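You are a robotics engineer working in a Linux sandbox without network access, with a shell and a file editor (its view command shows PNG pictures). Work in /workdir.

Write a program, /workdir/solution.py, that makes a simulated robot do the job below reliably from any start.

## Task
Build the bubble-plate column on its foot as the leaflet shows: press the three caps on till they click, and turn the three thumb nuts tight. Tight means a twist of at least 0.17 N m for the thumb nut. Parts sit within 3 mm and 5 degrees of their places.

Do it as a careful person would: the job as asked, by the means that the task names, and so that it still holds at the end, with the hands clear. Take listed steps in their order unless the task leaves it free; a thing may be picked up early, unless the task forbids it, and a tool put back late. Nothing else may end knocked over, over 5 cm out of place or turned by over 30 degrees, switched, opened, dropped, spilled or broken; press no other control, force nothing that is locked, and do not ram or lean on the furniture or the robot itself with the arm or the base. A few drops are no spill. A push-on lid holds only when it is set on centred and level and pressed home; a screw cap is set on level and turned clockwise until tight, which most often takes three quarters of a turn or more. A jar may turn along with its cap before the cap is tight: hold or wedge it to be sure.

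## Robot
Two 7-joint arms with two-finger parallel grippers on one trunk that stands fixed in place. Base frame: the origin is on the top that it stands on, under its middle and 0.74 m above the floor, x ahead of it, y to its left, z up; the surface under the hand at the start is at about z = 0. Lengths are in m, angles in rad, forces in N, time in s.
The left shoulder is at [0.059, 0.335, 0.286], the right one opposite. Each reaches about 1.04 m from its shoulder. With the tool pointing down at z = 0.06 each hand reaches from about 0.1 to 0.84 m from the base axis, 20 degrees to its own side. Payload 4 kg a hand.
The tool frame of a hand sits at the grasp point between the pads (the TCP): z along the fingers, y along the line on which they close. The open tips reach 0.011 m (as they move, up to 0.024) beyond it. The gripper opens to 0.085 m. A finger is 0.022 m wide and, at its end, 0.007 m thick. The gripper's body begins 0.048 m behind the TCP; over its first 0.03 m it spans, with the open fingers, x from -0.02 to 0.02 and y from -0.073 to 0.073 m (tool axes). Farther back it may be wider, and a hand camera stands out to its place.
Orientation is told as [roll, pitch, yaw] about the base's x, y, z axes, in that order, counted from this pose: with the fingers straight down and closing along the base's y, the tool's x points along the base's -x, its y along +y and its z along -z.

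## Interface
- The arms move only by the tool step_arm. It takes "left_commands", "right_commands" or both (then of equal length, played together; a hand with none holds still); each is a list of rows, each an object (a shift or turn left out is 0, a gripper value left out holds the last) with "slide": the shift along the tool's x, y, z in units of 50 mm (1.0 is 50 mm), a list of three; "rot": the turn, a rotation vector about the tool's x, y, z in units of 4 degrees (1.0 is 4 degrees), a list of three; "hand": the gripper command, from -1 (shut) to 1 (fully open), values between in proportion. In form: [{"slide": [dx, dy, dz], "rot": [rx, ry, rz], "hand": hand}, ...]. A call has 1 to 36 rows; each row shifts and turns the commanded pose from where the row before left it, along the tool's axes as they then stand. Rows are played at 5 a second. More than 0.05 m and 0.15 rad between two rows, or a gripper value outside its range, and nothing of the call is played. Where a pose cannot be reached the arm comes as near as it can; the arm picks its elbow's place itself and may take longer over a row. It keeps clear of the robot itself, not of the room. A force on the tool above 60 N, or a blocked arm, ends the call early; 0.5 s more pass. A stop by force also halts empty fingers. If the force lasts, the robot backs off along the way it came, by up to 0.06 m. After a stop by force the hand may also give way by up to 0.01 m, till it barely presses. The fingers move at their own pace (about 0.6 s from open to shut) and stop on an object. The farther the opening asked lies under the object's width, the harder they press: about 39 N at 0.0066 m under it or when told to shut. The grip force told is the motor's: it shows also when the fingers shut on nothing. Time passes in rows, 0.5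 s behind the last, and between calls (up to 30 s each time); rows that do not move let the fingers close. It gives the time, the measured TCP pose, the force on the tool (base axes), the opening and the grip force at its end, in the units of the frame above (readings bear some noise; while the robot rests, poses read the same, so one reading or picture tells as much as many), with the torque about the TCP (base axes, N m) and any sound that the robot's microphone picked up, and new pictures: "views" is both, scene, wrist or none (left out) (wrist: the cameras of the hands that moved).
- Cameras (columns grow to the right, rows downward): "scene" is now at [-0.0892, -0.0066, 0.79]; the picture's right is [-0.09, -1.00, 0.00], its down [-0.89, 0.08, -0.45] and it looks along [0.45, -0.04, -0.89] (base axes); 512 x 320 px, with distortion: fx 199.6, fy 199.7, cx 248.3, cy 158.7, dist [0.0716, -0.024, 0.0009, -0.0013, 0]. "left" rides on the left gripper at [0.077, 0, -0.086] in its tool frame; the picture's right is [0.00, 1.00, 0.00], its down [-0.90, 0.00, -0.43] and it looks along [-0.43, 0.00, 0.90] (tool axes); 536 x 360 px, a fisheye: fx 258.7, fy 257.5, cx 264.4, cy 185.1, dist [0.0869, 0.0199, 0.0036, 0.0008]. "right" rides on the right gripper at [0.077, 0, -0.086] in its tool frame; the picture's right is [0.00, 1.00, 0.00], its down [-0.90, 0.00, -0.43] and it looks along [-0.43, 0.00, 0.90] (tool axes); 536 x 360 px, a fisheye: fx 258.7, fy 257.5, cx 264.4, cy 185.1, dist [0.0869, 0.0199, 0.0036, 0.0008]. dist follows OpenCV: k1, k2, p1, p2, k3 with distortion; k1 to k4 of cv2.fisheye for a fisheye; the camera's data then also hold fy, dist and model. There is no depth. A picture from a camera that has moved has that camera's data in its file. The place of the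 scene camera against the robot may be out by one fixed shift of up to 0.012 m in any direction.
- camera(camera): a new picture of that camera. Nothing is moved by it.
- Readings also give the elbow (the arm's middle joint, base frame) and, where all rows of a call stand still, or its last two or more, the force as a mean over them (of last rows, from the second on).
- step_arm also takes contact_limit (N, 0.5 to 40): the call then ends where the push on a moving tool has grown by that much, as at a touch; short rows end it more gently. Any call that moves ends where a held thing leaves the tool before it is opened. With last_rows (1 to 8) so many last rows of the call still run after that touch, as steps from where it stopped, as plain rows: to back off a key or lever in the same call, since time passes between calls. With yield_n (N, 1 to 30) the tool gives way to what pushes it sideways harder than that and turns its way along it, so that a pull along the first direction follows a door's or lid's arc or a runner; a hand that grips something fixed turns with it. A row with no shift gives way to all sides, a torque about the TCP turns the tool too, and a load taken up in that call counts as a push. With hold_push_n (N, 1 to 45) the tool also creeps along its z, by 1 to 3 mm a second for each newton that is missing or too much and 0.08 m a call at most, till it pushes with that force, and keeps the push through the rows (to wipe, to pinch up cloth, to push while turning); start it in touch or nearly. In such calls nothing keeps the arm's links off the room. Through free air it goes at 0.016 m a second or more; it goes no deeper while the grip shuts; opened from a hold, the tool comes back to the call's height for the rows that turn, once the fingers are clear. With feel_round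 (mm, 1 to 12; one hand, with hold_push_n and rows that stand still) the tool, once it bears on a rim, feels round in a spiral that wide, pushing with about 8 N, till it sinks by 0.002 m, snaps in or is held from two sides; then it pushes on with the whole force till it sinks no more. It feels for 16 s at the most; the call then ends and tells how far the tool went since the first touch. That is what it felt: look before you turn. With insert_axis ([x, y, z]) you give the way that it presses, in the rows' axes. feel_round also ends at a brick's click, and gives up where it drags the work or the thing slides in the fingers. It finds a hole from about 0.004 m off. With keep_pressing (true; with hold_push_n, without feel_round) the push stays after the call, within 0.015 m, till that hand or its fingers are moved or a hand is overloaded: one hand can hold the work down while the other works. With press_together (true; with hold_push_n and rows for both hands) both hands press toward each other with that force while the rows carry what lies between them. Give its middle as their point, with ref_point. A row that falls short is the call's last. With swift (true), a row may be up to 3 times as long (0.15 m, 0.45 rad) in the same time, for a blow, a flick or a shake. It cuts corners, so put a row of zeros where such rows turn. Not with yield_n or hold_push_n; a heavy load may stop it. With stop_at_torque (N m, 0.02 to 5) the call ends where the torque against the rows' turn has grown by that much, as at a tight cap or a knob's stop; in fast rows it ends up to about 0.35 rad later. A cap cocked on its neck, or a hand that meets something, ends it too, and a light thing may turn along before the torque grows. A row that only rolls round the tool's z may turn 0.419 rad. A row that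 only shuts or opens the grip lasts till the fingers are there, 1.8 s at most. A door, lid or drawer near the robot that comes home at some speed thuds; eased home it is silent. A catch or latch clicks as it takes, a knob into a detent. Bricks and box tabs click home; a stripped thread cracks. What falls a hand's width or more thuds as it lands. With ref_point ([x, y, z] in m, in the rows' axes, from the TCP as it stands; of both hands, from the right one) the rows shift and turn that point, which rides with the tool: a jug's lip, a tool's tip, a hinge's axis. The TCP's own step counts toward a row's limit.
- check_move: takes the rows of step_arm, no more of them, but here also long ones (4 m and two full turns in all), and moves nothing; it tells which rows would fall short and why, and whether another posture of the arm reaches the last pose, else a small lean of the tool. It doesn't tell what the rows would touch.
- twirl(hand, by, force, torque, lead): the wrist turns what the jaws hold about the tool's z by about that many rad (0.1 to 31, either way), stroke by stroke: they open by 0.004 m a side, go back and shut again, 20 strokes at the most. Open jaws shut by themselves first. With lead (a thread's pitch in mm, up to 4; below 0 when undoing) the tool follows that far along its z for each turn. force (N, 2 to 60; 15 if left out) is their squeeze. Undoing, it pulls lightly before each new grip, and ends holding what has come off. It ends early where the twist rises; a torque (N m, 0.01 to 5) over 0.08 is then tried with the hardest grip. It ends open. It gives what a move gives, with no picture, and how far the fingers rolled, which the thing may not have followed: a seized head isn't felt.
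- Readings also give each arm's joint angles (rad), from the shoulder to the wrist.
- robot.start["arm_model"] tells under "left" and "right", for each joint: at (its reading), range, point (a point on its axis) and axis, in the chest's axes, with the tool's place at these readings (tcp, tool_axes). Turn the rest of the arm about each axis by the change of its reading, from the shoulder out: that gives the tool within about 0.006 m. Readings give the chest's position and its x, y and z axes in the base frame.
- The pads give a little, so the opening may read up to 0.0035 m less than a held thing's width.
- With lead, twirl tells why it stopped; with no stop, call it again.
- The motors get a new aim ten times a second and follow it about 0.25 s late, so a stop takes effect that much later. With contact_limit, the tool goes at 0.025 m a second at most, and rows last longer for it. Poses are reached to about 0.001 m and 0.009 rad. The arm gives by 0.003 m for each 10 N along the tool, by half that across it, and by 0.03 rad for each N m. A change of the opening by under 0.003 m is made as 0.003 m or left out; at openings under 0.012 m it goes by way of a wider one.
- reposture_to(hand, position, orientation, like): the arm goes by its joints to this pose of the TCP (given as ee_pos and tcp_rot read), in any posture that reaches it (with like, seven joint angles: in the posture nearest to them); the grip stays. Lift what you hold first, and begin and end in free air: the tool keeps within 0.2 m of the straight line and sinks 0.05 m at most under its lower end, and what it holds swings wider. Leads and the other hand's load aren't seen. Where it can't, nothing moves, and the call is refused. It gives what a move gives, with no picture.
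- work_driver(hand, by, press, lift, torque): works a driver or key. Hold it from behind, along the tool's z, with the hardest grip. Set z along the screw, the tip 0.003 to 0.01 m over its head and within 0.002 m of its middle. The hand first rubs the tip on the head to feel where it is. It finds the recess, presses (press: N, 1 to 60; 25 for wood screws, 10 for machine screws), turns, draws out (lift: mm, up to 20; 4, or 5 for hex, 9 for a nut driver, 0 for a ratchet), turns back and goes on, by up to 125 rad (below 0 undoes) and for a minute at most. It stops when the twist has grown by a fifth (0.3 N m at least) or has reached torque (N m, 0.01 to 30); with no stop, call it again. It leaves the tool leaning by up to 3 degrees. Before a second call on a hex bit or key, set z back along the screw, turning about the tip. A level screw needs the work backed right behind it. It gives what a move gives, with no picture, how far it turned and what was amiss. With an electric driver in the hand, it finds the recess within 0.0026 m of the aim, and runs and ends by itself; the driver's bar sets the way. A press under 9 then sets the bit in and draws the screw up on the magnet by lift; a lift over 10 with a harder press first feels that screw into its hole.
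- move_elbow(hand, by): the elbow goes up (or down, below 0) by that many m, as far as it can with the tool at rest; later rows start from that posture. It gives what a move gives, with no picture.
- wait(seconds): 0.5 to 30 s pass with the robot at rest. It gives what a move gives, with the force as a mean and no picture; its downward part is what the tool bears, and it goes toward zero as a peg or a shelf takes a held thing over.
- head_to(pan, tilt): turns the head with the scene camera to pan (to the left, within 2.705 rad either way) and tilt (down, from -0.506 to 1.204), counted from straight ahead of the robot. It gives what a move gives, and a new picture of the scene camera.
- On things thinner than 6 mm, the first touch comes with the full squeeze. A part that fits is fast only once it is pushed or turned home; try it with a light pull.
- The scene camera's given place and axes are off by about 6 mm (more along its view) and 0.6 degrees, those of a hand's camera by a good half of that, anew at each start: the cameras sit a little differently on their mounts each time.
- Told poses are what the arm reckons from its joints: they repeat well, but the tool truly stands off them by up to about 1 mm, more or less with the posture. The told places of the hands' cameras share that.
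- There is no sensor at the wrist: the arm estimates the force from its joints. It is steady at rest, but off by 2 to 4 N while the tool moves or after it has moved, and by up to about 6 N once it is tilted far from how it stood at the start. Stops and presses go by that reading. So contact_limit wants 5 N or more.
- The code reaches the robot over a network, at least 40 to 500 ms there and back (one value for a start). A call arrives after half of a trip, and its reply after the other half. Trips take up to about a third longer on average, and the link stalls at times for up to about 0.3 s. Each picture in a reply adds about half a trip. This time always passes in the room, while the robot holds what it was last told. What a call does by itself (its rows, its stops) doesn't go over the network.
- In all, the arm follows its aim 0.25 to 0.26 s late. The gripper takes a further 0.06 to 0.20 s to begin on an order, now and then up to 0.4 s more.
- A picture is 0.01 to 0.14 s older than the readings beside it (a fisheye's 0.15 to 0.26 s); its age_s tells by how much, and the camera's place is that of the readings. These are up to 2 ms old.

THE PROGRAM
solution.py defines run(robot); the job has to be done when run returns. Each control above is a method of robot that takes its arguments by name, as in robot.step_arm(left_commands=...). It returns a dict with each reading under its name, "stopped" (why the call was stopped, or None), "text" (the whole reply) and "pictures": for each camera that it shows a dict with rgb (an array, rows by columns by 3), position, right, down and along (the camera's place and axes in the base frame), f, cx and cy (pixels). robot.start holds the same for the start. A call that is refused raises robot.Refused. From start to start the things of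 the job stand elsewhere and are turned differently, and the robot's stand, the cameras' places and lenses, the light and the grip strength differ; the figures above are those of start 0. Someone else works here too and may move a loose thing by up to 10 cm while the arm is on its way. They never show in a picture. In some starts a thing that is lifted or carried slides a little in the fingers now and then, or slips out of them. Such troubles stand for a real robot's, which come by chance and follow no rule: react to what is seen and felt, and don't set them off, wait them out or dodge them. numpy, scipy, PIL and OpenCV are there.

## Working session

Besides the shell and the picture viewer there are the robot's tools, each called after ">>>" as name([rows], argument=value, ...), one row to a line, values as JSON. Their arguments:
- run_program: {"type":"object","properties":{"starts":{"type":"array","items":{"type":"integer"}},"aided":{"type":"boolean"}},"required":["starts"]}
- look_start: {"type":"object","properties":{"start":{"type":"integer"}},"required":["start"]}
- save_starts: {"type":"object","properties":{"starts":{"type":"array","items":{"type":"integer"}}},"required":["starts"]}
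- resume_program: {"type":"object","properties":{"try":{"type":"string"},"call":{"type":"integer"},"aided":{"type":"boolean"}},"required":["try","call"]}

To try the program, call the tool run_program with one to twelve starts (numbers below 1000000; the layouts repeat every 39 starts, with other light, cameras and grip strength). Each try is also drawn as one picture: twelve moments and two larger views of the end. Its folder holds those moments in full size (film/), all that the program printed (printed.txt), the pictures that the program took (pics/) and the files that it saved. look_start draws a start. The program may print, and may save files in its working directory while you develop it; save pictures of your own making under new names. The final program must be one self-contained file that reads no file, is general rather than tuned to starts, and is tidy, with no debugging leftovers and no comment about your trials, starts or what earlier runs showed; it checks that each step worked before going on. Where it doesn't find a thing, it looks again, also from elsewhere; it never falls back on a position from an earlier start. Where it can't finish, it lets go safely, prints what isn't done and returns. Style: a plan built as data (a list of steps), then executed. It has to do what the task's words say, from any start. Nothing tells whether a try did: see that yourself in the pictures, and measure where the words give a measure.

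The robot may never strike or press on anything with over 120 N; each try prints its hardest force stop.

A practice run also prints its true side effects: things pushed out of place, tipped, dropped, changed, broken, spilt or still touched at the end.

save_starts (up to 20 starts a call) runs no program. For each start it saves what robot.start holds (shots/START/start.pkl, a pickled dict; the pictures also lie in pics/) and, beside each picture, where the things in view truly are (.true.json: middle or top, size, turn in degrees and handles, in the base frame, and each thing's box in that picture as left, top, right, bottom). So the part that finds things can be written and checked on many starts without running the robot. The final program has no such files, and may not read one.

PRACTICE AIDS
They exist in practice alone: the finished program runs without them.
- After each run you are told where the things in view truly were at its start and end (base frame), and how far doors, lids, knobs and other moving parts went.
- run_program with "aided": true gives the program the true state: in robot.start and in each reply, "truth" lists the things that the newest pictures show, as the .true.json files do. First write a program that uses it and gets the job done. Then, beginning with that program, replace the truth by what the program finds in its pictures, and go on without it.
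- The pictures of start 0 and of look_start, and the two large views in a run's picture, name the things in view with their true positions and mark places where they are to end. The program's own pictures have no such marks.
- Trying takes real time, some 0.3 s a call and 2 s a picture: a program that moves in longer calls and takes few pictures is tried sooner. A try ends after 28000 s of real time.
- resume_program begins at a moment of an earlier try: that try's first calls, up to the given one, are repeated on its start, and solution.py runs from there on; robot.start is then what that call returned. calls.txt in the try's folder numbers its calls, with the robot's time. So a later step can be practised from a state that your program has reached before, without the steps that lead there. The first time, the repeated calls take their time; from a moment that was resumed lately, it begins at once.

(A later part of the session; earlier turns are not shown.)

```bash
cd /workdir && cat src/e_find.py src/f_room.py
```

```text
# ---------------------------------------------------------------- finding things

SURE, LIKELY = 0.42, 0.25
GREEN_TO_WARM = {"copper": 0.065, "brass": 0.245, "red": -0.15}
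RESTING = np.array([20 * MM, 20 * MM, 0.7 * MM, 0.5 * DEG, 0.5 * DEG, 0])
LEANING = np.array([20 * MM, 20 * MM, 10 * MM, 10 * DEG, 10 * DEG, 0])
TURNING = np.array([0, 0, 0, 0, 0, 10 * DEG])


def likeness(tint, colour):
    """From 0 to 1, how well these tints go with that material."""
    warm, green = tint[..., 0], tint[..., 1]
    if colour == "clear":
        return np.clip((green - 0.1 * warm) / 0.02, 0, 1) * np.clip((0.35 - warm) / 0.1, 0, 1)
    ratio = green / np.maximum(warm, 0.1)
    return np.clip((warm - 0.15) / 0.25, 0, 1) / (1 + ((ratio - GREEN_TO_WARM[colour]) / 0.09) ** 4)


class Chart:
    """A part of the mat from above: the mean tint that the views show on a level just over it."""
    PITCH, COARSE, LEVEL = 2 * MM, 4, 12 * MM

    def __init__(self, views, table, low, high, screens=()):
        nodes = ground(low, high, self.PITCH * self.COARSE, self.LEVEL)
        self.points = self.spread(nodes)
        total, count = np.zeros(self.points.shape[:2] + (2,), np.float32), 0
        self.least = np.full(self.points.shape[:2], np.inf, np.float32)
        for view in views:
            pixels = view.project(nodes)
            seen = view.shows(nodes, pixels)
            for screen in screens:
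                seen[seen] = ~screen.hides(nodes[seen], view.eye)
            seen, tint = self.spread(seen) > 0.99, sample(view.tint, self.spread(pixels))
            total, count = total + tint * seen[..., None], count + seen
            self.least = np.where(seen, np.minimum(self.least, tint[..., 0]), self.least)
        self.known = (count >= 2) & (table.margin(self.points) > 0.035)
        self.tint = (total / np.maximum(count, 1)[..., None] * self.known[..., None]).astype(np.float32)
        self.solid = self.known & (self.least > 0.1) & (self.tint[..., 0] > 0.22)
        self.open = self.known.copy()

    def spread(self, coarse):
        return cv2.resize(coarse.astype(np.float32), None, fx=self.COARSE, fy=self.COARSE)

    def cells(self, points):
        """The row and the column of each point, and whether it is on the chart."""
        cells = np.round((points - self.points[2, 2])[:, 1::-1] / self.PITCH).astype(int) + 2
        return cells, ((cells >= 0) & (cells < self.known.shape)).all(1)

    def knows(self, points):
        cells, on = self.cells(points)
        on[on] = self.known[tuple(cells[on].T)]
        return on

    def footprint(self, points, margin):
        cells, on = self.cells(points)
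        empty = np.ones(self.known.shape, np.uint8)
        empty[tuple(cells[on].T)] = 0
        return cv2.distanceTransform(empty, cv2.DIST_L2, 5) * self.PITCH <= margin

    def explain(self, thing, margin=6 * MM):
        self.open &= ~self.footprint(np.vstack([thing.skin, thing.middle]), margin)

    def stencil(self, feature, inside, outside):
        kernel = (inside / inside.sum() - outside / outside.sum()).astype(np.float32)
        return cv2.filter2D(feature.astype(np.float32), -1, kernel, borderType=cv2.BORDER_CONSTANT)

    def offsets(self, reach):
        steps = np.arange(-int(reach / self.PITCH), int(reach / self.PITCH) + 1) * self.PITCH
        return np.meshgrid(steps, steps)

    def seeds(self, shape, count):
        """The places that look most like a round patch of this shape's colour and size."""
        outer = shape.rims[:, 2].max()
        radius = np.hypot(*self.offsets(outer + 0.016))
        inside = (radius < outer) & (radius > (0.7 * outer if shape is GASKET else -1))
        response = self.stencil(likeness(self.tint, shape.colour) * self.open, inside, radius > outer + 0.008)
        peaks = (response == ndimage.maximum_filter(response, int(outer / self.PITCH))) & (response > 0.12) & self.known
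        return self.points[peaks][np.argsort(-response[peaks])[:count]] * [1, 1, 0]

    def blobs(self, depth=1.5 * PITCH):
        """The places of each patch that is not mat and that no known thing explains, from this deep within it."""
        solid = self.solid & self.open
        solid = solid if depth < 0.02 else ndimage.binary_fill_holes(solid)
        deep = cv2.distanceTransform(solid.astype(np.uint8), cv2.DIST_L2, 5) * self.PITCH >= depth
        labels, count = ndimage.label(ndimage.binary_dilation(deep))
        blobs = [self.points[labels == label] * [1, 1, 0] for label in range(1, count + 1)]
        return [blob for blob in blobs if len(blob) >= 7]


def find_leaflet(chart, table):
    """The leaflet stands by the wall: its lower edge is the one long straight border of the mat there."""
    x, y = chart.offsets(0.24)
    near_wall, best = table.to_wall(chart.points) < 0.36, (0.3, None)
    for yaw in yaw_of(table.frame) + np.arange(-30, 31, 1.5) * DEG:
        back, aside = x * np.cos(yaw) + y * np.sin(yaw), np.abs(y * np.cos(yaw) - x * np.sin(yaw))
        inside = (back > 0) & (back < 0.03) & (aside < 0.207)
        response = chart.stencil(chart.solid, inside, (back > -0.025) & (back < 0.03) & (aside < 0.235) & ~inside)
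        cell = np.unravel_index((response * near_wall).argmax(), response.shape)
        if response[cell] > best[0]:
            best = response[cell], Thing(LEAFLET, pose(chart.points[cell] * [1, 1, 0]) @ spin(yaw) @ pose([0.092, 0, 0]))
    return best[1]


def best_views(views, point, count=6, others=()):
    def shows(view):
        return view.shows(point[None], view.project(point[None]))[0] and not any(
            thing.hides(point[None], view.eye)[0] for thing in others)

    return sorted(filter(shows, views), key=lambda view: ((view.eye - point) ** 2).sum() / abs(view.eye - point)[2])[:count]


def disc(radius, pitch):
    shifts = ground((-radius, -radius), (radius + 1e-6, radius + 1e-6), pitch).reshape(-1, 3)
    return shifts[np.hypot(*shifts[:, :2].T) <= radius]


def slid(thing, views, shifts, others=()):
    """The thing after the best of these shifts, with that shift's score as its support."""
    scores = scan(thing, views, shifts, others)
    return Thing(thing.shape, shifted(thing.pose, shifts[scores.argmax()]), scores.max())


def turned(thing, views, others=()):
    """The thing after the turn about its own axis that suits the views best."""
    poses = [thing.pose @ spin(angle) for angle in np.arange(0, thing.shape.period, 2.5 * DEG)]
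    return Thing(thing.shape, max(poses, key=lambda T: scan(Thing(thing.shape, T), views, np.zeros((1, 3)), others)[0]))


def credit(thing, views, others=()):
    """The thing's support, marked down where the views show another colour on it."""
    points = apply(thing.pose, 0.9 * thing.shape.skin[::len(thing.shape.skin) // 150 + 1] + 0.1 * thing.shape.middle)
    tints = []
    for view in views:
        pixels = view.project(points)
        seen = view.shows(points, pixels)
        for other in others:
            seen[seen] = ~other.hides(points[seen], view.eye)
        tints.append(sample(view.tint, pixels[None])[0][seen])
    tints = np.vstack([np.zeros((0, 2)), *tints])
    return thing.support * (0.3 + 0.7 * likeness(np.median(tints, axis=0), thing.shape.colour)) if len(tints) else 0.0


def resting(shape, spot, kind, level=0.0, yaw=0.0):
    """A shape with its middle over the spot: upright, upside down or on its side."""
    rotation = spin(yaw) @ pose(rotation=rot([0, {"upright": 0, "lying": TURN / 4, "inverted": TURN / 2}[kind], 0]))
    skin = apply(rotation, shape.skin)
    return Thing(shape, shifted(rotation, [*(spot - apply(rotation, shape.middle))[:2], level - skin[:, 2].min()]))


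def fitted(guesses, views, shifts, others):
    """The best of these guesses after sliding, turning and refining them."""
    found = []
    for thing in sorted((slid(guess, views, shifts, others) for guess in guesses), key=lambda thing: -thing.support)[:3]:
        leeway = leeway_of(thing)
        thing = refine(thing, views, leeway, others, (5, 3, 2, 1.5) if thing.shape.radius > 0.02 else (2, 1.5))
        found.append(thing)
    thing = max(found, key=lambda thing: thing.support)
    if thing.shape.period:
        thing = refine(turned(thing, views[:3], others), views, leeway_of(thing) + TURNING, others, (2.5, 1.5))
    return Thing(thing.shape, thing.pose, credit(thing, views, others))


def leeway_of(thing):
    if thing.shape.radius > 0.05:
        return LEANING
    return RESTING if abs(thing.pose[2, 2]) > 0.98 else RESTING * [1, 1, 3, 10, 10, 1] + TURNING


def around(spot, things):
    return [thing for thing in things if apart(thing.pose, spot) < thing.shape.radius + 0.11 and thing.shape is not TRUNK]


def find_foot(chart, views):
    """Places where the foot's ring may be, the likeliest first."""
    found = []
    for blob in chart.blobs(0.046):
        spot = blob.mean(0)
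        rings = [slid(Thing(RING, pose(spot)), [view], blob - spot) for view in best_views(views, spot + 0.048 * UP, 3)]
        found += [Thing(RING, ring.pose, ring.support + np.mean([other.support * (apart(other.pose, ring.pose) < 0.012)
                                                                 for other in rings])) for ring in rings]
    found.sort(key=lambda ring: -ring.support)
    note("    foot", *(f"{np.round(t.pose[:2, 3] / MM)} {t.support:.2f}" for t in found[:5]))  #D
    return [ring for i, ring in enumerate(found) if all(apart(ring.pose, better.pose) > 0.03 for better in found[:i])]


def calibrate(arm, foot, views, leeway):
    """Fits the arm's camera and the foot together; the views are from all round, which tells the two apart."""
    equations = [[[1 / leeway, 0, 0, 0, 0], [0, 1 / leeway, 0, 0, 0], [0, 0, 250, 0, 0], [0, 0, 0, 250, 0]]]
    for view in views:
        ring = slid(Thing(RING, foot.pose), [view], disc(0.018, MM))
        seen_off = np.c_[np.eye(2), -view.camera()[:2, :2], (ring.pose - foot.pose)[:2, 3]]
        equations.append(seen_off * 500 * (ring.support > 0.3))
    equations = np.vstack(equations)
    shift = np.linalg.lstsq(equations[:, :4], equations[:, 4])[0]
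    arm.camera_fix = arm.camera_fix + np.r_[shift[2:], np.zeros(7)]
    foot = Thing(foot.shape, shifted(foot.pose, [*shift[:2], 0]))
    leeway = np.array([leeway, leeway, 0, 0, 0, 2 * DEG])
    if foot.shape is RING:
        foot = refine(foot, views, leeway, reaches=(6, 4, 2.5), arm=arm)
        foot = turned(Thing(FOOT, foot.pose), views[:3])
    return refine(foot, views, leeway, reaches=(4, 2.5, 1.5, 1.5), arm=arm)


def find_large(shape, chart, views, things):
    found = []
    for seed in chart.seeds(shape, 3):
        others = around(seed, things)
        guesses = [resting(shape, seed, "upright", level) for level in ((0, 0.009, 0.018) if shape is PLATE else (0,))]
        if shape is PLATE:
            guesses += [Thing(shape, pose(seed + 0.016 * UP, rot(polar(13 * DEG, k * TURN / 8)))) for k in range(8)]
        found.append(fitted(guesses, best_views(views, seed + shape.height * UP, 6, others), disc(0.018, 1.5 * MM), others))
        note("    large", shape.name, tell(found[-1].pose), round(found[-1].support, 2))  #D
        if found[-1].support > SURE:
            break
    return found


def find_small(shapes, blob, views, things, levels=(0.0,), any_way_up=False):
    """Each of these shapes as it would best fit into the blob."""
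    spot = blob.mean(0)
    others = around(spot, things)
    near = best_views(views, spot + (max(levels) + 0.025) * UP, 6, others)
    shifts = (blob[:, None] - spot + [[0, 0, 0], [MM, MM, 0]]).reshape(-1, 3)
    found = [fitted([resting(shape, spot, "upright", level) for level in levels], near, shifts, others) for shape in shapes]
    for shape in shapes if any_way_up else ():
        found.append(fitted([resting(shape, spot, "inverted", levels[0])], near, shifts, others))
        lying = [resting(shape, spot, "lying", levels[0], yaw) for yaw in np.arange(0, TURN, 12 * DEG)]
        found.append(fitted(lying, near[:4], shifts[::2], others))
    note("    blob", np.round(spot[:2] / MM), len(blob), *(f"{t.shape.name}/{tilt_of(t.pose) / DEG:.0f}/{t.pose[2, 3] / MM:.0f} {t.support:.2f}" for t in found))  #D
    return found


# ---------------------------------------------------------------- moving about

class Room:
    """What one arm must keep clear of just now: points with a radius each, the wall and the table."""
    AMPLE = 0.03

    def __init__(self, arm, table, points, other):
        self.arm, self.table = arm, table
        hand = other.pose[:3, 3] - np.linspace(0.02, WRIST, 7)[:, None] * other.pose[:3, 2]
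        links = other.links(np.array(other.reading("elbow")), hand[-1])
        self.points = np.vstack([points, hand, links])
        self.radii = np.r_[np.zeros(len(points)), [0.06, 0.1, 0.1, 0.1, 0.06, 0.06, 0.06], [LINK_RADIUS] * len(links)]
        self.tall = (self.points[:, 2] > 0.1) & (np.hypot(*(self.points - arm.shoulder)[:, :2].T) > 0.06)

    @cached_property
    def tree(self):
        return cKDTree(self.points[self.radii == 0])

    def gap(self, T, width):
        """The least room round the hand and the arm at this pose, up to ample."""
        local = apply(inverse(T), self.points)
        near = (np.abs(local - [0.02, 0, -0.165]) < (self.radii + self.AMPLE)[:, None] + [0.08, 0.075, 0.195]).all(1)
        corners, links = apply(T, hand_corners(width)), self.arm.links(*self.arm.joints(T))
        return min((gaps(local[near], hand_boxes(width)) - self.radii[near]).min(initial=self.AMPLE),
                   (cdist(links, self.points[self.tall]) - self.radii[self.tall]).min() - LINK_RADIUS - 0.01,
                   self.table.to_wall(corners).min() - 0.025,
                   self.table.to_wall(links).min() - LINK_RADIUS - 0.025)

    def free(self, T, width, load=None):
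        """The same, counting the table top and what the hand holds."""
        least = min(self.gap(T, width), apply(T, hand_corners(width))[:, 2].min())
        if load is not None:
            skin = apply(T @ load.pose, load.shape.skin[::len(load.shape.skin) // 300 + 1])
            least = min(least, skin[:, 2].min(), self.tree.query(skin, distance_upper_bound=self.AMPLE)[0].min())
        return least

    def clear_of(self, T, way, width):
        """The nearest pose along this way that is clear of everything, and higher than a loose part can be."""
        load = self.arm.load
        for distance in np.arange(0, 0.25, 0.005):
            out = shifted(T, distance * way)
            lowest = min(apply(out, hand_corners(width))[:, 2].min(), apply(out, load.skin)[:, 2].min() if load else 1)
            if self.arm.strain(shifted(out, 0.005 * way), TURN) > 1.02 or (
                    lowest > 0.085 and self.free(out, width, load) > 0.016):
                break
        return out

    def easiest(self, poses, width):
        """The best of these tool poses for fingers round a part that wide: its cost, the pose and their opening."""
        def effort(T):
            strain = max(self.arm.strain(P) for P in (T, shifted(T, 0.11 * UP), shifted(T, -0.09 * T[:3, 2])))
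            return strain ** 6 if strain < 0.99 and apply(T, hand_corners(width))[:, 2].min() > 0.8 * MM else np.inf

        def crowding(T, opening, backs):
            least = self.AMPLE
            for back in backs:
                least = min(least, self.gap(shifted(T, -back * T[:3, 2]), opening))
                if least < 0.7 * MM:
                    return np.inf
            return 2 * max(0, 1 - least / (7 * MM)) ** 2

        best = np.inf, None, None
        for cost, T in sorted(((effort(T), T) for T in poses), key=lambda choice: choice[0]):
            shut = crowding(T, width, (0,)) if cost < best[0] else np.inf
            for spare, price in ((16 * MM, 0.0), (7 * MM, 0.3)):
                if cost + shut + price < best[0]:
                    opening = round(min(width + spare, FULL_OPEN), 4)
                    total = cost + price + max(shut, crowding(T, opening, (0, 0.02, 0.045)))
                    best = (total, T, opening) if total < best[0] else best
        return best

    def route(self, goal, width):
        """Legs of a way to the goal: up, round the shoulder and down, no higher than it takes to keep clear."""
        arm = self.arm
        a, b = arm.present_posture(), arm.posture(goal)
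        wanted = min(0.022, *(self.free(T, width, arm.load) - 2 * MM for T in (arm.aim, goal)))
        best, most = None, min(wanted, 4 * MM)
        for detour, height in itertools.product(range(4), (0, 0.1, 0.14, 0.18, 0.22, 0.27, 0.32, 0.38)):
            up, over = arm.raised(a, height), arm.raised(b, height)
            clear = np.r_[0.4, (a[1] + b[1]) / 4, max(up[2], over[2])]
            between = [[], [np.r_[over[:3], up[3:]]], [np.r_[up[:3], over[3:]]],
                       [np.r_[clear, up[3:]], np.r_[clear, over[3:]]]][detour]
            stations = [a, up, *between, over, b]
            legs = [arm.sweep(p, q) for p, q in zip(stations, stations[1:]) if not np.allclose(p, q)] or [[goal]]
            least = wanted
            for T in itertools.chain(*legs):
                least = min(least, self.free(T, width, arm.load)) if arm.strain(T, TURN) < 1.04 else -1
                if least < most:
                    break
            else:
                best, most = legs, least
                if least >= wanted:
                    break
        return best

    def travel(self, goal, width=None):
        arm = self.arm
        legs = self.route(goal, max(arm.width, width or 0))
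        if legs is None:
            raise Trouble(f"there is no clear way for the {arm.name} arm")
        arm.parked = False
        for leg in legs:
            stopped = arm.follow(leg, 0.025 if arm.load else 0.04, width)
            if stopped:
                raise Trouble(f"the {arm.name} arm was {stopped}")
            arm.raise_elbow()
        arm.settle(goal)

    def look_pose(self, target, eye, yaw=None, period=TURN, haste=1.0):
        """The handiest tool pose that has the camera at the eye and the target in full view, with its cost."""
        arm, choices = self.arm, []
        heading, roll = np.arctan2(*(eye - arm.shoulder)[1::-1]), arm.present_posture()[3]
        for lean, turn in itertools.product(np.array([0, 15, -15, 30, -30, 45]) * DEG, np.arange(0, TURN, 15 * DEG)):
            R = rot(polar(lean, heading - 90 * DEG)) @ (spin(turn) @ DOWN)[:3, :3]
            T = pose(eye - R @ CAMERA_MOUNT[:3, 3], R)
            x, y, z = apply(inverse(T @ CAMERA_MOUNT), target)
            aside, down = np.arctan2(x, z), np.arctan2(y, z)
            if abs(aside) < 36 * DEG and -31 * DEG < down < 1 * DEG and arm.strain(T) < 0.95:
                cost = 2 * abs(lean) + 3 * (down + 14 * DEG) ** 2 + aside ** 2 + arm.strain(T) ** 4
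                cost += 0.15 * haste * abs(arm.posture(T)[3] - roll) + (0 if yaw is None else abs(wrap(turn - yaw, period)))
                choices.append((cost, T))
        choices.sort(key=lambda choice: choice[0])
        return next(((cost, T) for cost, T in choices if self.free(T, FULL_OPEN) > 0.018), (np.inf, None))
```

```bash
cd /workdir && cat src/g_world.py src/j_run.py src/z_debug.py
```

```text
# ---------------------------------------------------------------- what the robot knows

class World:
    def __init__(self, robot):
        self.robot = robot
        readings = dict(robot.start)
        self.arms = [Arm(robot, name, readings) for name in ("left", "right")]
        self.table = None
        self.fixtures = [Thing(TRUNK, pose())]
        self.column, self.loose = [], []
        self.clutter = np.zeros((0, 3))
        self.seated, self.tried, self.clicked = {}, set(), set()
        self.last_seen = {}

    def other(self, arm):
        return self.arms[arm is self.arms[0]]

    def room(self, arm, but=()):
        things = [thing.skin for thing in self.fixtures + self.column + self.loose if thing not in but]
        return Room(arm, self.table, np.vstack([self.clutter, *things]), self.other(arm))

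    def travel(self, arm, goal, width=None):
        self.park(self.other(arm))
        self.room(arm).travel(goal, width)

    def park(self, arm):
        """Takes the arm out to its own side, as far as the wall allows."""
        if arm.parked:
            return
        room = self.room(arm)
        places = [arm.from_posture([0.29, arm.side * heading * DEG, 0.38, np.pi, 0, 0]) for heading in range(70, -40, -10)]
        room.travel(next((T for T in places if room.free(T, FULL_OPEN) > 0.02), places[-1]))
        arm.parked = True

    def look(self, arm, target, eye, **wishes):
        """A view of the target from the eye, or None if the arm cannot put its camera there."""
        self.park(self.other(arm))
        room = self.room(arm)
        _, T = room.look_pose(target, eye, **wishes)
        if T is None or room.route(T, FULL_OPEN) is None:
            return None
        room.travel(T, FULL_OPEN)
        return arm.picture()

    def look_round(self, target, height, arms=None, count=3):
        """Views of the target from several sides and from that high over it, by the arm that has it easiest."""
        views = []
        for arm in sorted(arms or self.arms, key=lambda arm: (arm.foot is None, abs(apart(arm.shoulder, target) - 0.48))):
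            heading = np.arctan2(*(target - arm.shoulder)[1::-1])
            rolls = np.linspace(70, 290, count)[::1 if arm.present_posture()[3] < np.pi else -1]
            for yaw in heading + rolls * DEG:
                eyes = (target + polar(-0.36 * height, yaw, height * higher) for higher in (1.0, 1.3, 1.7))
                views += itertools.islice(filter(None, (self.look(arm, target, eye, yaw=yaw) for eye in eyes)), 1)
            if len(views) >= 2:
                break
        return views

    def find_table(self):
        for pan, tilt in ((0, 1.05), (0.4, 1.15), (-0.4, 1.15)):
            self.table = find_table(View(self.robot.head_to(pan=pan, tilt=tilt)["pictures"]["scene"]))
            if self.table is not None:
                return
        raise Trouble("the mat is not to be seen")

    def survey(self, offset=0.0):
        """Views of the whole mat from above the leaflet's height, each by the arm that has it easier."""
        rows = np.linspace(0.48, -0.48, 9) + offset
        spots = [apply(self.table.frame, np.array([-back, row, 0]))
                 for back, order in ((0.27, 1), (0.5, -1)) for row in rows[::order]]
        wishes = {"yaw": yaw_of(self.table.frame) + 90 * DEG, "period": TURN / 2}
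        for arm in self.arms:
            self.park(arm)
        rooms = [self.room(arm) for arm in self.arms]
        chosen = [min(rooms, key=lambda room: room.look_pose(spot, spot + 0.405 * UP, haste=0, **wishes)[0]).arm
                  for spot in spots]
        views = [self.look(arm, spot, spot + 0.405 * UP, **wishes)
                 for arm in self.arms for spot, by in zip(spots, chosen) if by is arm]
        return [view for view in views if view is not None]

    def chart(self, views, spot=None, reach=0.0):
        corners = apply(self.table.frame, ground((-0.8, -0.6), (0.01, 0.61), 0.4).reshape(-1, 3))
        low, high = (corners.min(0), corners.max(0)) if spot is None else (spot - reach, spot + reach)
        chart = Chart(views, self.table, low, high, self.fixtures[1:])
        for thing in self.fixtures + self.column[:1]:
            chart.explain(thing, 0.008 if thing.shape is FOOT else 0.014)
        return chart

    def find_fixtures(self, views):
        leaflet = find_leaflet(self.chart(views), self.table)
        if leaflet is None:
            raise Trouble("the leaflet is not to be seen")
        note("leaflet", tell(leaflet.pose))  #D
        self.fixtures.append(leaflet)

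    def circle_foot(self, arm, foot):
        """Close views of the foot, with the hand turned differently for each."""
        heading = np.arctan2(*(foot.pose[:3, 3] - arm.shoulder)[1::-1])
        stations = [(45, 0.22, 0.25, 0), (100, 0.31, 0.1, 0.45), (150, 0.21, 0.3, -0.25),
                    (205, 0.21, 0.2, 0.25), (260, 0.31, 0.35, -0.45), (315, 0.22, 0.25, 0)]
        ring, views = foot.pose[:3, 3] + 0.048 * UP, []
        for roll, height, ahead, aside in stations[::1 if arm.present_posture()[3] < np.pi else -1]:
            yaw = heading + roll * DEG
            views.append(self.look(arm, ring, ring + height * apply(spin(yaw), np.array([-ahead, aside, 1])), yaw=yaw))
        return [view for view in views if view is not None]

    def find_foot(self, views):
        """Finds the foot, and calibrates each hand's camera on it."""
        for foot in find_foot(self.chart(views), views)[:3]:
            self.clutter = circle(foot.pose[:3, 3] + FOOT.height * UP, ROD_CIRCLE * MM, 5 * MM)[0]
            for arm in sorted(self.arms, key=lambda arm: abs(apart(arm.shoulder, foot.pose) - 0.48)):
                close = self.circle_foot(arm, foot)
                far = best_views([view for view in views if view.arm is arm], foot.pose[:3, 3] + 0.048 * UP, 4)
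                fit = calibrate(arm, foot, close + far, 1 * MM if self.column else 20 * MM)
                note("calibrated", arm.name, len(close), len(far), tell(fit.pose), round(fit.support, 2), np.round(arm.camera_fix * np.r_[[1e3] * 7, 1, 1], 1))  #D
                if fit.support < SURE:
                    arm.camera_fix = np.zeros(9)
                    if len(close) >= 3 and not self.column:
                        break
                elif len(close) >= 3:
                    arm.foot, foot = fit.pose, fit
                    self.column = [fit]
            if self.column:
                self.clutter = np.zeros((0, 3))
                return
        raise Trouble("the foot is not to be seen")

    def missing(self):
        known = self.column + self.loose + [arm.load for arm in self.arms if arm.load]
        return [shape for shape, count in PARTS.items() if sum(thing.shape is shape for thing in known) < count]

    def things(self, but=None):
        return [thing for thing in self.fixtures + self.column + self.loose if thing is not but]

    def lose(self, thing):
        self.last_seen[thing.shape] = thing.middle * [1, 1, 0]
        self.loose = [other for other in self.loose if other is not thing]

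    def admit(self, chart, found, least):
        """Takes the best of these finds for the parts that are missing; tells whether it took any."""
        before = len(self.loose)
        for thing in sorted(found, key=lambda thing: -thing.support):
            taken = any(np.linalg.norm(thing.middle - other.middle) < 0.018 for other in self.loose[before:])
            if thing.support > least and thing.shape in self.missing() and not taken:
                self.loose.append(thing)
                chart.explain(thing)
                note("  found", thing.shape.name, tell(thing.pose), round(thing.support, 2))  #D
        return len(self.loose) > before

    def update(self, views, spot=None, reach=0.0):
        """Brings what is known of the loose things up to date, on the whole mat or round a spot."""
        chart = self.chart(views, spot, reach)
        for thing in list(self.loose):
            if chart.knows(thing.middle[None])[0]:
                others = around(thing.middle, self.things(thing))
                again = fitted([thing], best_views(views, thing.middle + thing.shape.middle, 6, others), disc(4 * MM, MM), others)
                note("  again", thing.shape.name, tell(again.pose), round(again.support, 2))  #D
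                if again.support < LIKELY:
                    self.lose(thing)
                    continue
                thing.pose, thing.support = again.pose, again.support
            chart.explain(thing)
        for shape in self.missing():
            if shape.radius > 0.02:
                self.admit(chart, find_large(shape, chart, views, self.things()), LIKELY)
        for thorough in (False, True, True):
            shapes, found = [shape for shape in self.missing() if shape.radius < 0.02], []
            for blob in chart.blobs() if shapes else ():
                if len(blob) < 200:
                    found += find_small(shapes, blob, views, self.things(), any_way_up=thorough)
                elif thorough and len(blob) < 2500:
                    found += find_small(shapes, blob, views, self.things(), (0.0, 0.018))
            if thorough and shapes and len(self.column) == 1 and chart.knows(self.column[0].middle[None])[0]:
                found += find_small(shapes, self.column[0].pose[:3, 3] + disc(0.028, 2 * MM), views, self.things(), (0.008,))
            if not self.admit(chart, found, LIKELY if thorough else SURE) and thorough:
                break
        self.map_clutter(chart, views)

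    def map_clutter(self, chart, views):
        """Whatever else stands on the mat: each unexplained place is taken to be as tall as the views allow."""
        base = np.vstack([np.zeros((0, 3)), *chart.blobs()])[::2]
        stacks = [self.clutter[~chart.knows(self.clutter)], base + 0.018 * UP]
        for height in (0.03, 0.045, 0.06):
            for view in views if len(base) else ():
                points = base + height * UP
                pixels = view.project(points)
                base = base[~view.shows(points, pixels) | (sample(view.tint, pixels[None])[0, :, 0] > 0.1)]
                if len(base) == 0:
                    break
            stacks.append(base + height * UP)
        self.clutter = np.vstack(stacks)

    def take_stock(self):
        self.find_table()
        pickle.dump((self.table.frame, self.table.depth, self.table.length), open("table.pkl", "wb"))  #D
        views = self.survey()
        self.find_fixtures(views)
        self.find_foot(views)
        self.update(views)

    def inspect(self, spot, height=0.19, reach=0.11):
        """Looks closely at a spot on the mat and takes note of what is there."""
        views = self.look_round(spot * [1, 1, 0] + 0.015 * UP, height)
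        if views:
            self.update(views, spot, reach)
        return views

    def locate(self, shape, near=None):
        """A loose part of this shape with close views of it. Looks again, ever more widely, if it is not in its place."""
        near = self.column[0].pose if near is None else near
        for offset in (None, None, 0.06, -0.03, 0.03):
            known = [thing for thing in self.loose if thing.shape is shape]
            if known:
                spot = max(known, key=lambda thing: min(thing.support, 0.5) - apart(thing.pose, near)).middle
                views = self.inspect(spot, 0.175 + 0.3 * shape.height)
                found = [thing for thing in self.loose if thing.shape is shape and apart(thing.middle, spot) < 0.02]
                if found and views:
                    return found[0], views
            if shape in self.missing():
                if offset is None and shape in self.last_seen:
                    self.inspect(self.last_seen.pop(shape), 0.3, 0.2)
                else:
                    self.update(self.survey(offset or 0.0))
        raise Trouble(f"the {shape.name} is not to be found")


# ---------------------------------------------------------------- the plan

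CAP_SEATS = [Seat(CAP, PLATE, 51, 67, 4, RISER_CIRCLE, angle) for angle in (60, 180, 300)]
NUT_SEATS = [Seat(NUT, FOOT, 133, 136, 1.7, ROD_CIRCLE, angle) for angle in (0, 120, 240)]
PLAN = [
    ("find the foot and the parts", World.take_stock),
    ("clear the foot", clear_foot),
    ("slide the plate down the rods", set_in, Seat(PLATE, FOOT, 48, 136, 2.5)),
    ("put the pipe into the plate", set_in, Seat(PIPE, PLATE, 33, 51, 2.5)),
    *[step for number, seat in enumerate(CAP_SEATS, 1) for step in (
        (f"set cap {number} on its riser", set_in, seat),
        (f"press cap {number} till it clicks", press_home, seat))],
    ("stand the glass on the plate", set_in, Seat(GLASS, PLATE, 50.7, 56, 2.5)),
    ("lay the gasket on the glass", set_in, Seat(GASKET, GLASS, 114, 121, 2.5)),
    ("slide the flange onto the rods", set_in, Seat(FLANGE, FOOT, 124, 136, 2.5)),
    *[step for number, seat in enumerate(NUT_SEATS, 1) for step in (
        (f"set nut {number} on its rod", set_in, seat),
        (f"run nut {number} down", run_down, seat))],
    ("turn the three nuts tight", tighten, NUT_SEATS),
]
ATTEMPTS = 6


def recover(world, blind):
    """Gets the hands free and clear after a step has gone wrong."""
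    for arm in world.arms:
        if arm.parked or world.table is None:
            continue
        arm.rest()
        arm.aim = arm.pose
        if arm.load and abs(arm.width - width_of(arm.load.shape)) > 4 * MM:
            world.last_seen[arm.load.shape] = arm.pose[:3, 3] * [1, 1, 0]
            arm.load = None
        if not arm.load and arm.reading("grasp_force") > 5:
            arm.grip(arm.width + 8 * MM)
        withdraw(world, arm)
        if arm.load:
            set_down(world, arm, pose(free_spots(world, arm.load.shape)[0]), blind)


def get_clear(world, blind):
    try:
        recover(world, blind)
        return True
    except Trouble as trouble:
        print(f"getting clear: {trouble}")
        note("TROUBLE in recovery", trouble)  #D
        return False


def perform(world, title, action, *arguments):
    """Tries a step until it has worked; tells whether it has."""
    for _ in range(ATTEMPTS):
        try:
            note("STEP", title)  #D
            action(world, *arguments)
            return True
        except Trouble as trouble:
            print(f"{title}: {trouble}")
            note("TROUBLE", trouble)  #D
        if not any(get_clear(world, blind) for blind in (False, True, True)):
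            break
    return False


def stand_back(world):
    for arm in world.arms:
        world.park(arm)


def run(robot):
    robot = spy(robot)  #D
    world = World(robot)
    done = len(list(itertools.takewhile(lambda step: perform(world, *step), PLAN)))
    if world.table is not None:
        perform(world, "take the hands away", stand_back)
    if done < len(PLAN):
        print("Not done: " + "; ".join(title for title, *_ in PLAN[done:]))
    else:
        print("The column is built: all three caps clicked and all three nuts are tight.")
    note("END", done, len(PLAN), round(time.process_time()))  #D


import pickle, time  #D
LOG = open("log.txt", "a", buffering=1) if not __name__.startswith("sol_") else None  #D
SHOTS, TRUTH = [], []; np.set_printoptions(suppress=True, legacy="1.25")  #D
def note(*words):  #D
    print(*words, file=LOG)  #D
def tell(T):  #D
    return f"{np.round(T[:3, 3] / MM, 1)} yaw {yaw_of(T) / DEG:.1f} tilt {tilt_of(T) / DEG:.1f}"  #D
def trace(arm, control, arguments, reply):  #D
    if control == "wait" and not reply.get("heard") and arguments["seconds"] == 0.5: return  #D
    extra = {k: v for k, v in reply.items() if not k.startswith(("left", "right", "chest", "head pan", "time_s", "text", "pictures", "truth", "stopped"))}  #D
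    opts = " ".join(f"{k[0] if k.endswith('commands') else k}={len(v) if k.endswith('commands') else v}" for k, v in arguments.items())  #D
    note(f"      [{reply['time_s']:.0f}] {control} {opts} p {tell(arm.pose @ DOWN)} F {arm.reading('contact_force')} w {arm.width} q {np.round(arm.reading('joint angles'), 1)}", (reply["stopped"] or "")[:110], extra or "")  #D
def trace_view(arm, picture):  #D
    packed = dict(picture, rgb=cv2.imencode(".png", picture["rgb"])[1])  #D
    pickle.dump(dict(pic=packed, hand=arm.name, tool=arm.pose, width=arm.width, fix=arm.camera_fix, truth=list(TRUTH)), open(f"v{len(SHOTS):03d}.pkl", "wb"))  #D
    note(f"      picture v{len(SHOTS):03d} {arm.name}")  #D
    SHOTS.append(0)  #D
def spy(robot):  #D
    class Spy:  #D
        def __getattr__(self, name):  #D
            return getattr(robot, name)  #D
        def camera(self, **arguments):  #D
            reply = robot.camera(**arguments)  #D
            TRUTH[:] = reply.get("truth", [])  #D
            return reply  #D
    return Spy()  #D
def versus(thing):  #D
    near = [t for t in TRUTH if thing.shape.name in t["name"].split()[-1]]  #D
    if not near: return ""  #D
    t = min(near, key=lambda t: np.linalg.norm(thing.middle - t["centre"]))  #D
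    return f"TRUE-EST {np.round((t['centre'] - thing.middle) / MM, 1)} yaw {t['yaw']} tilt {t['tilt']}"  #D
```

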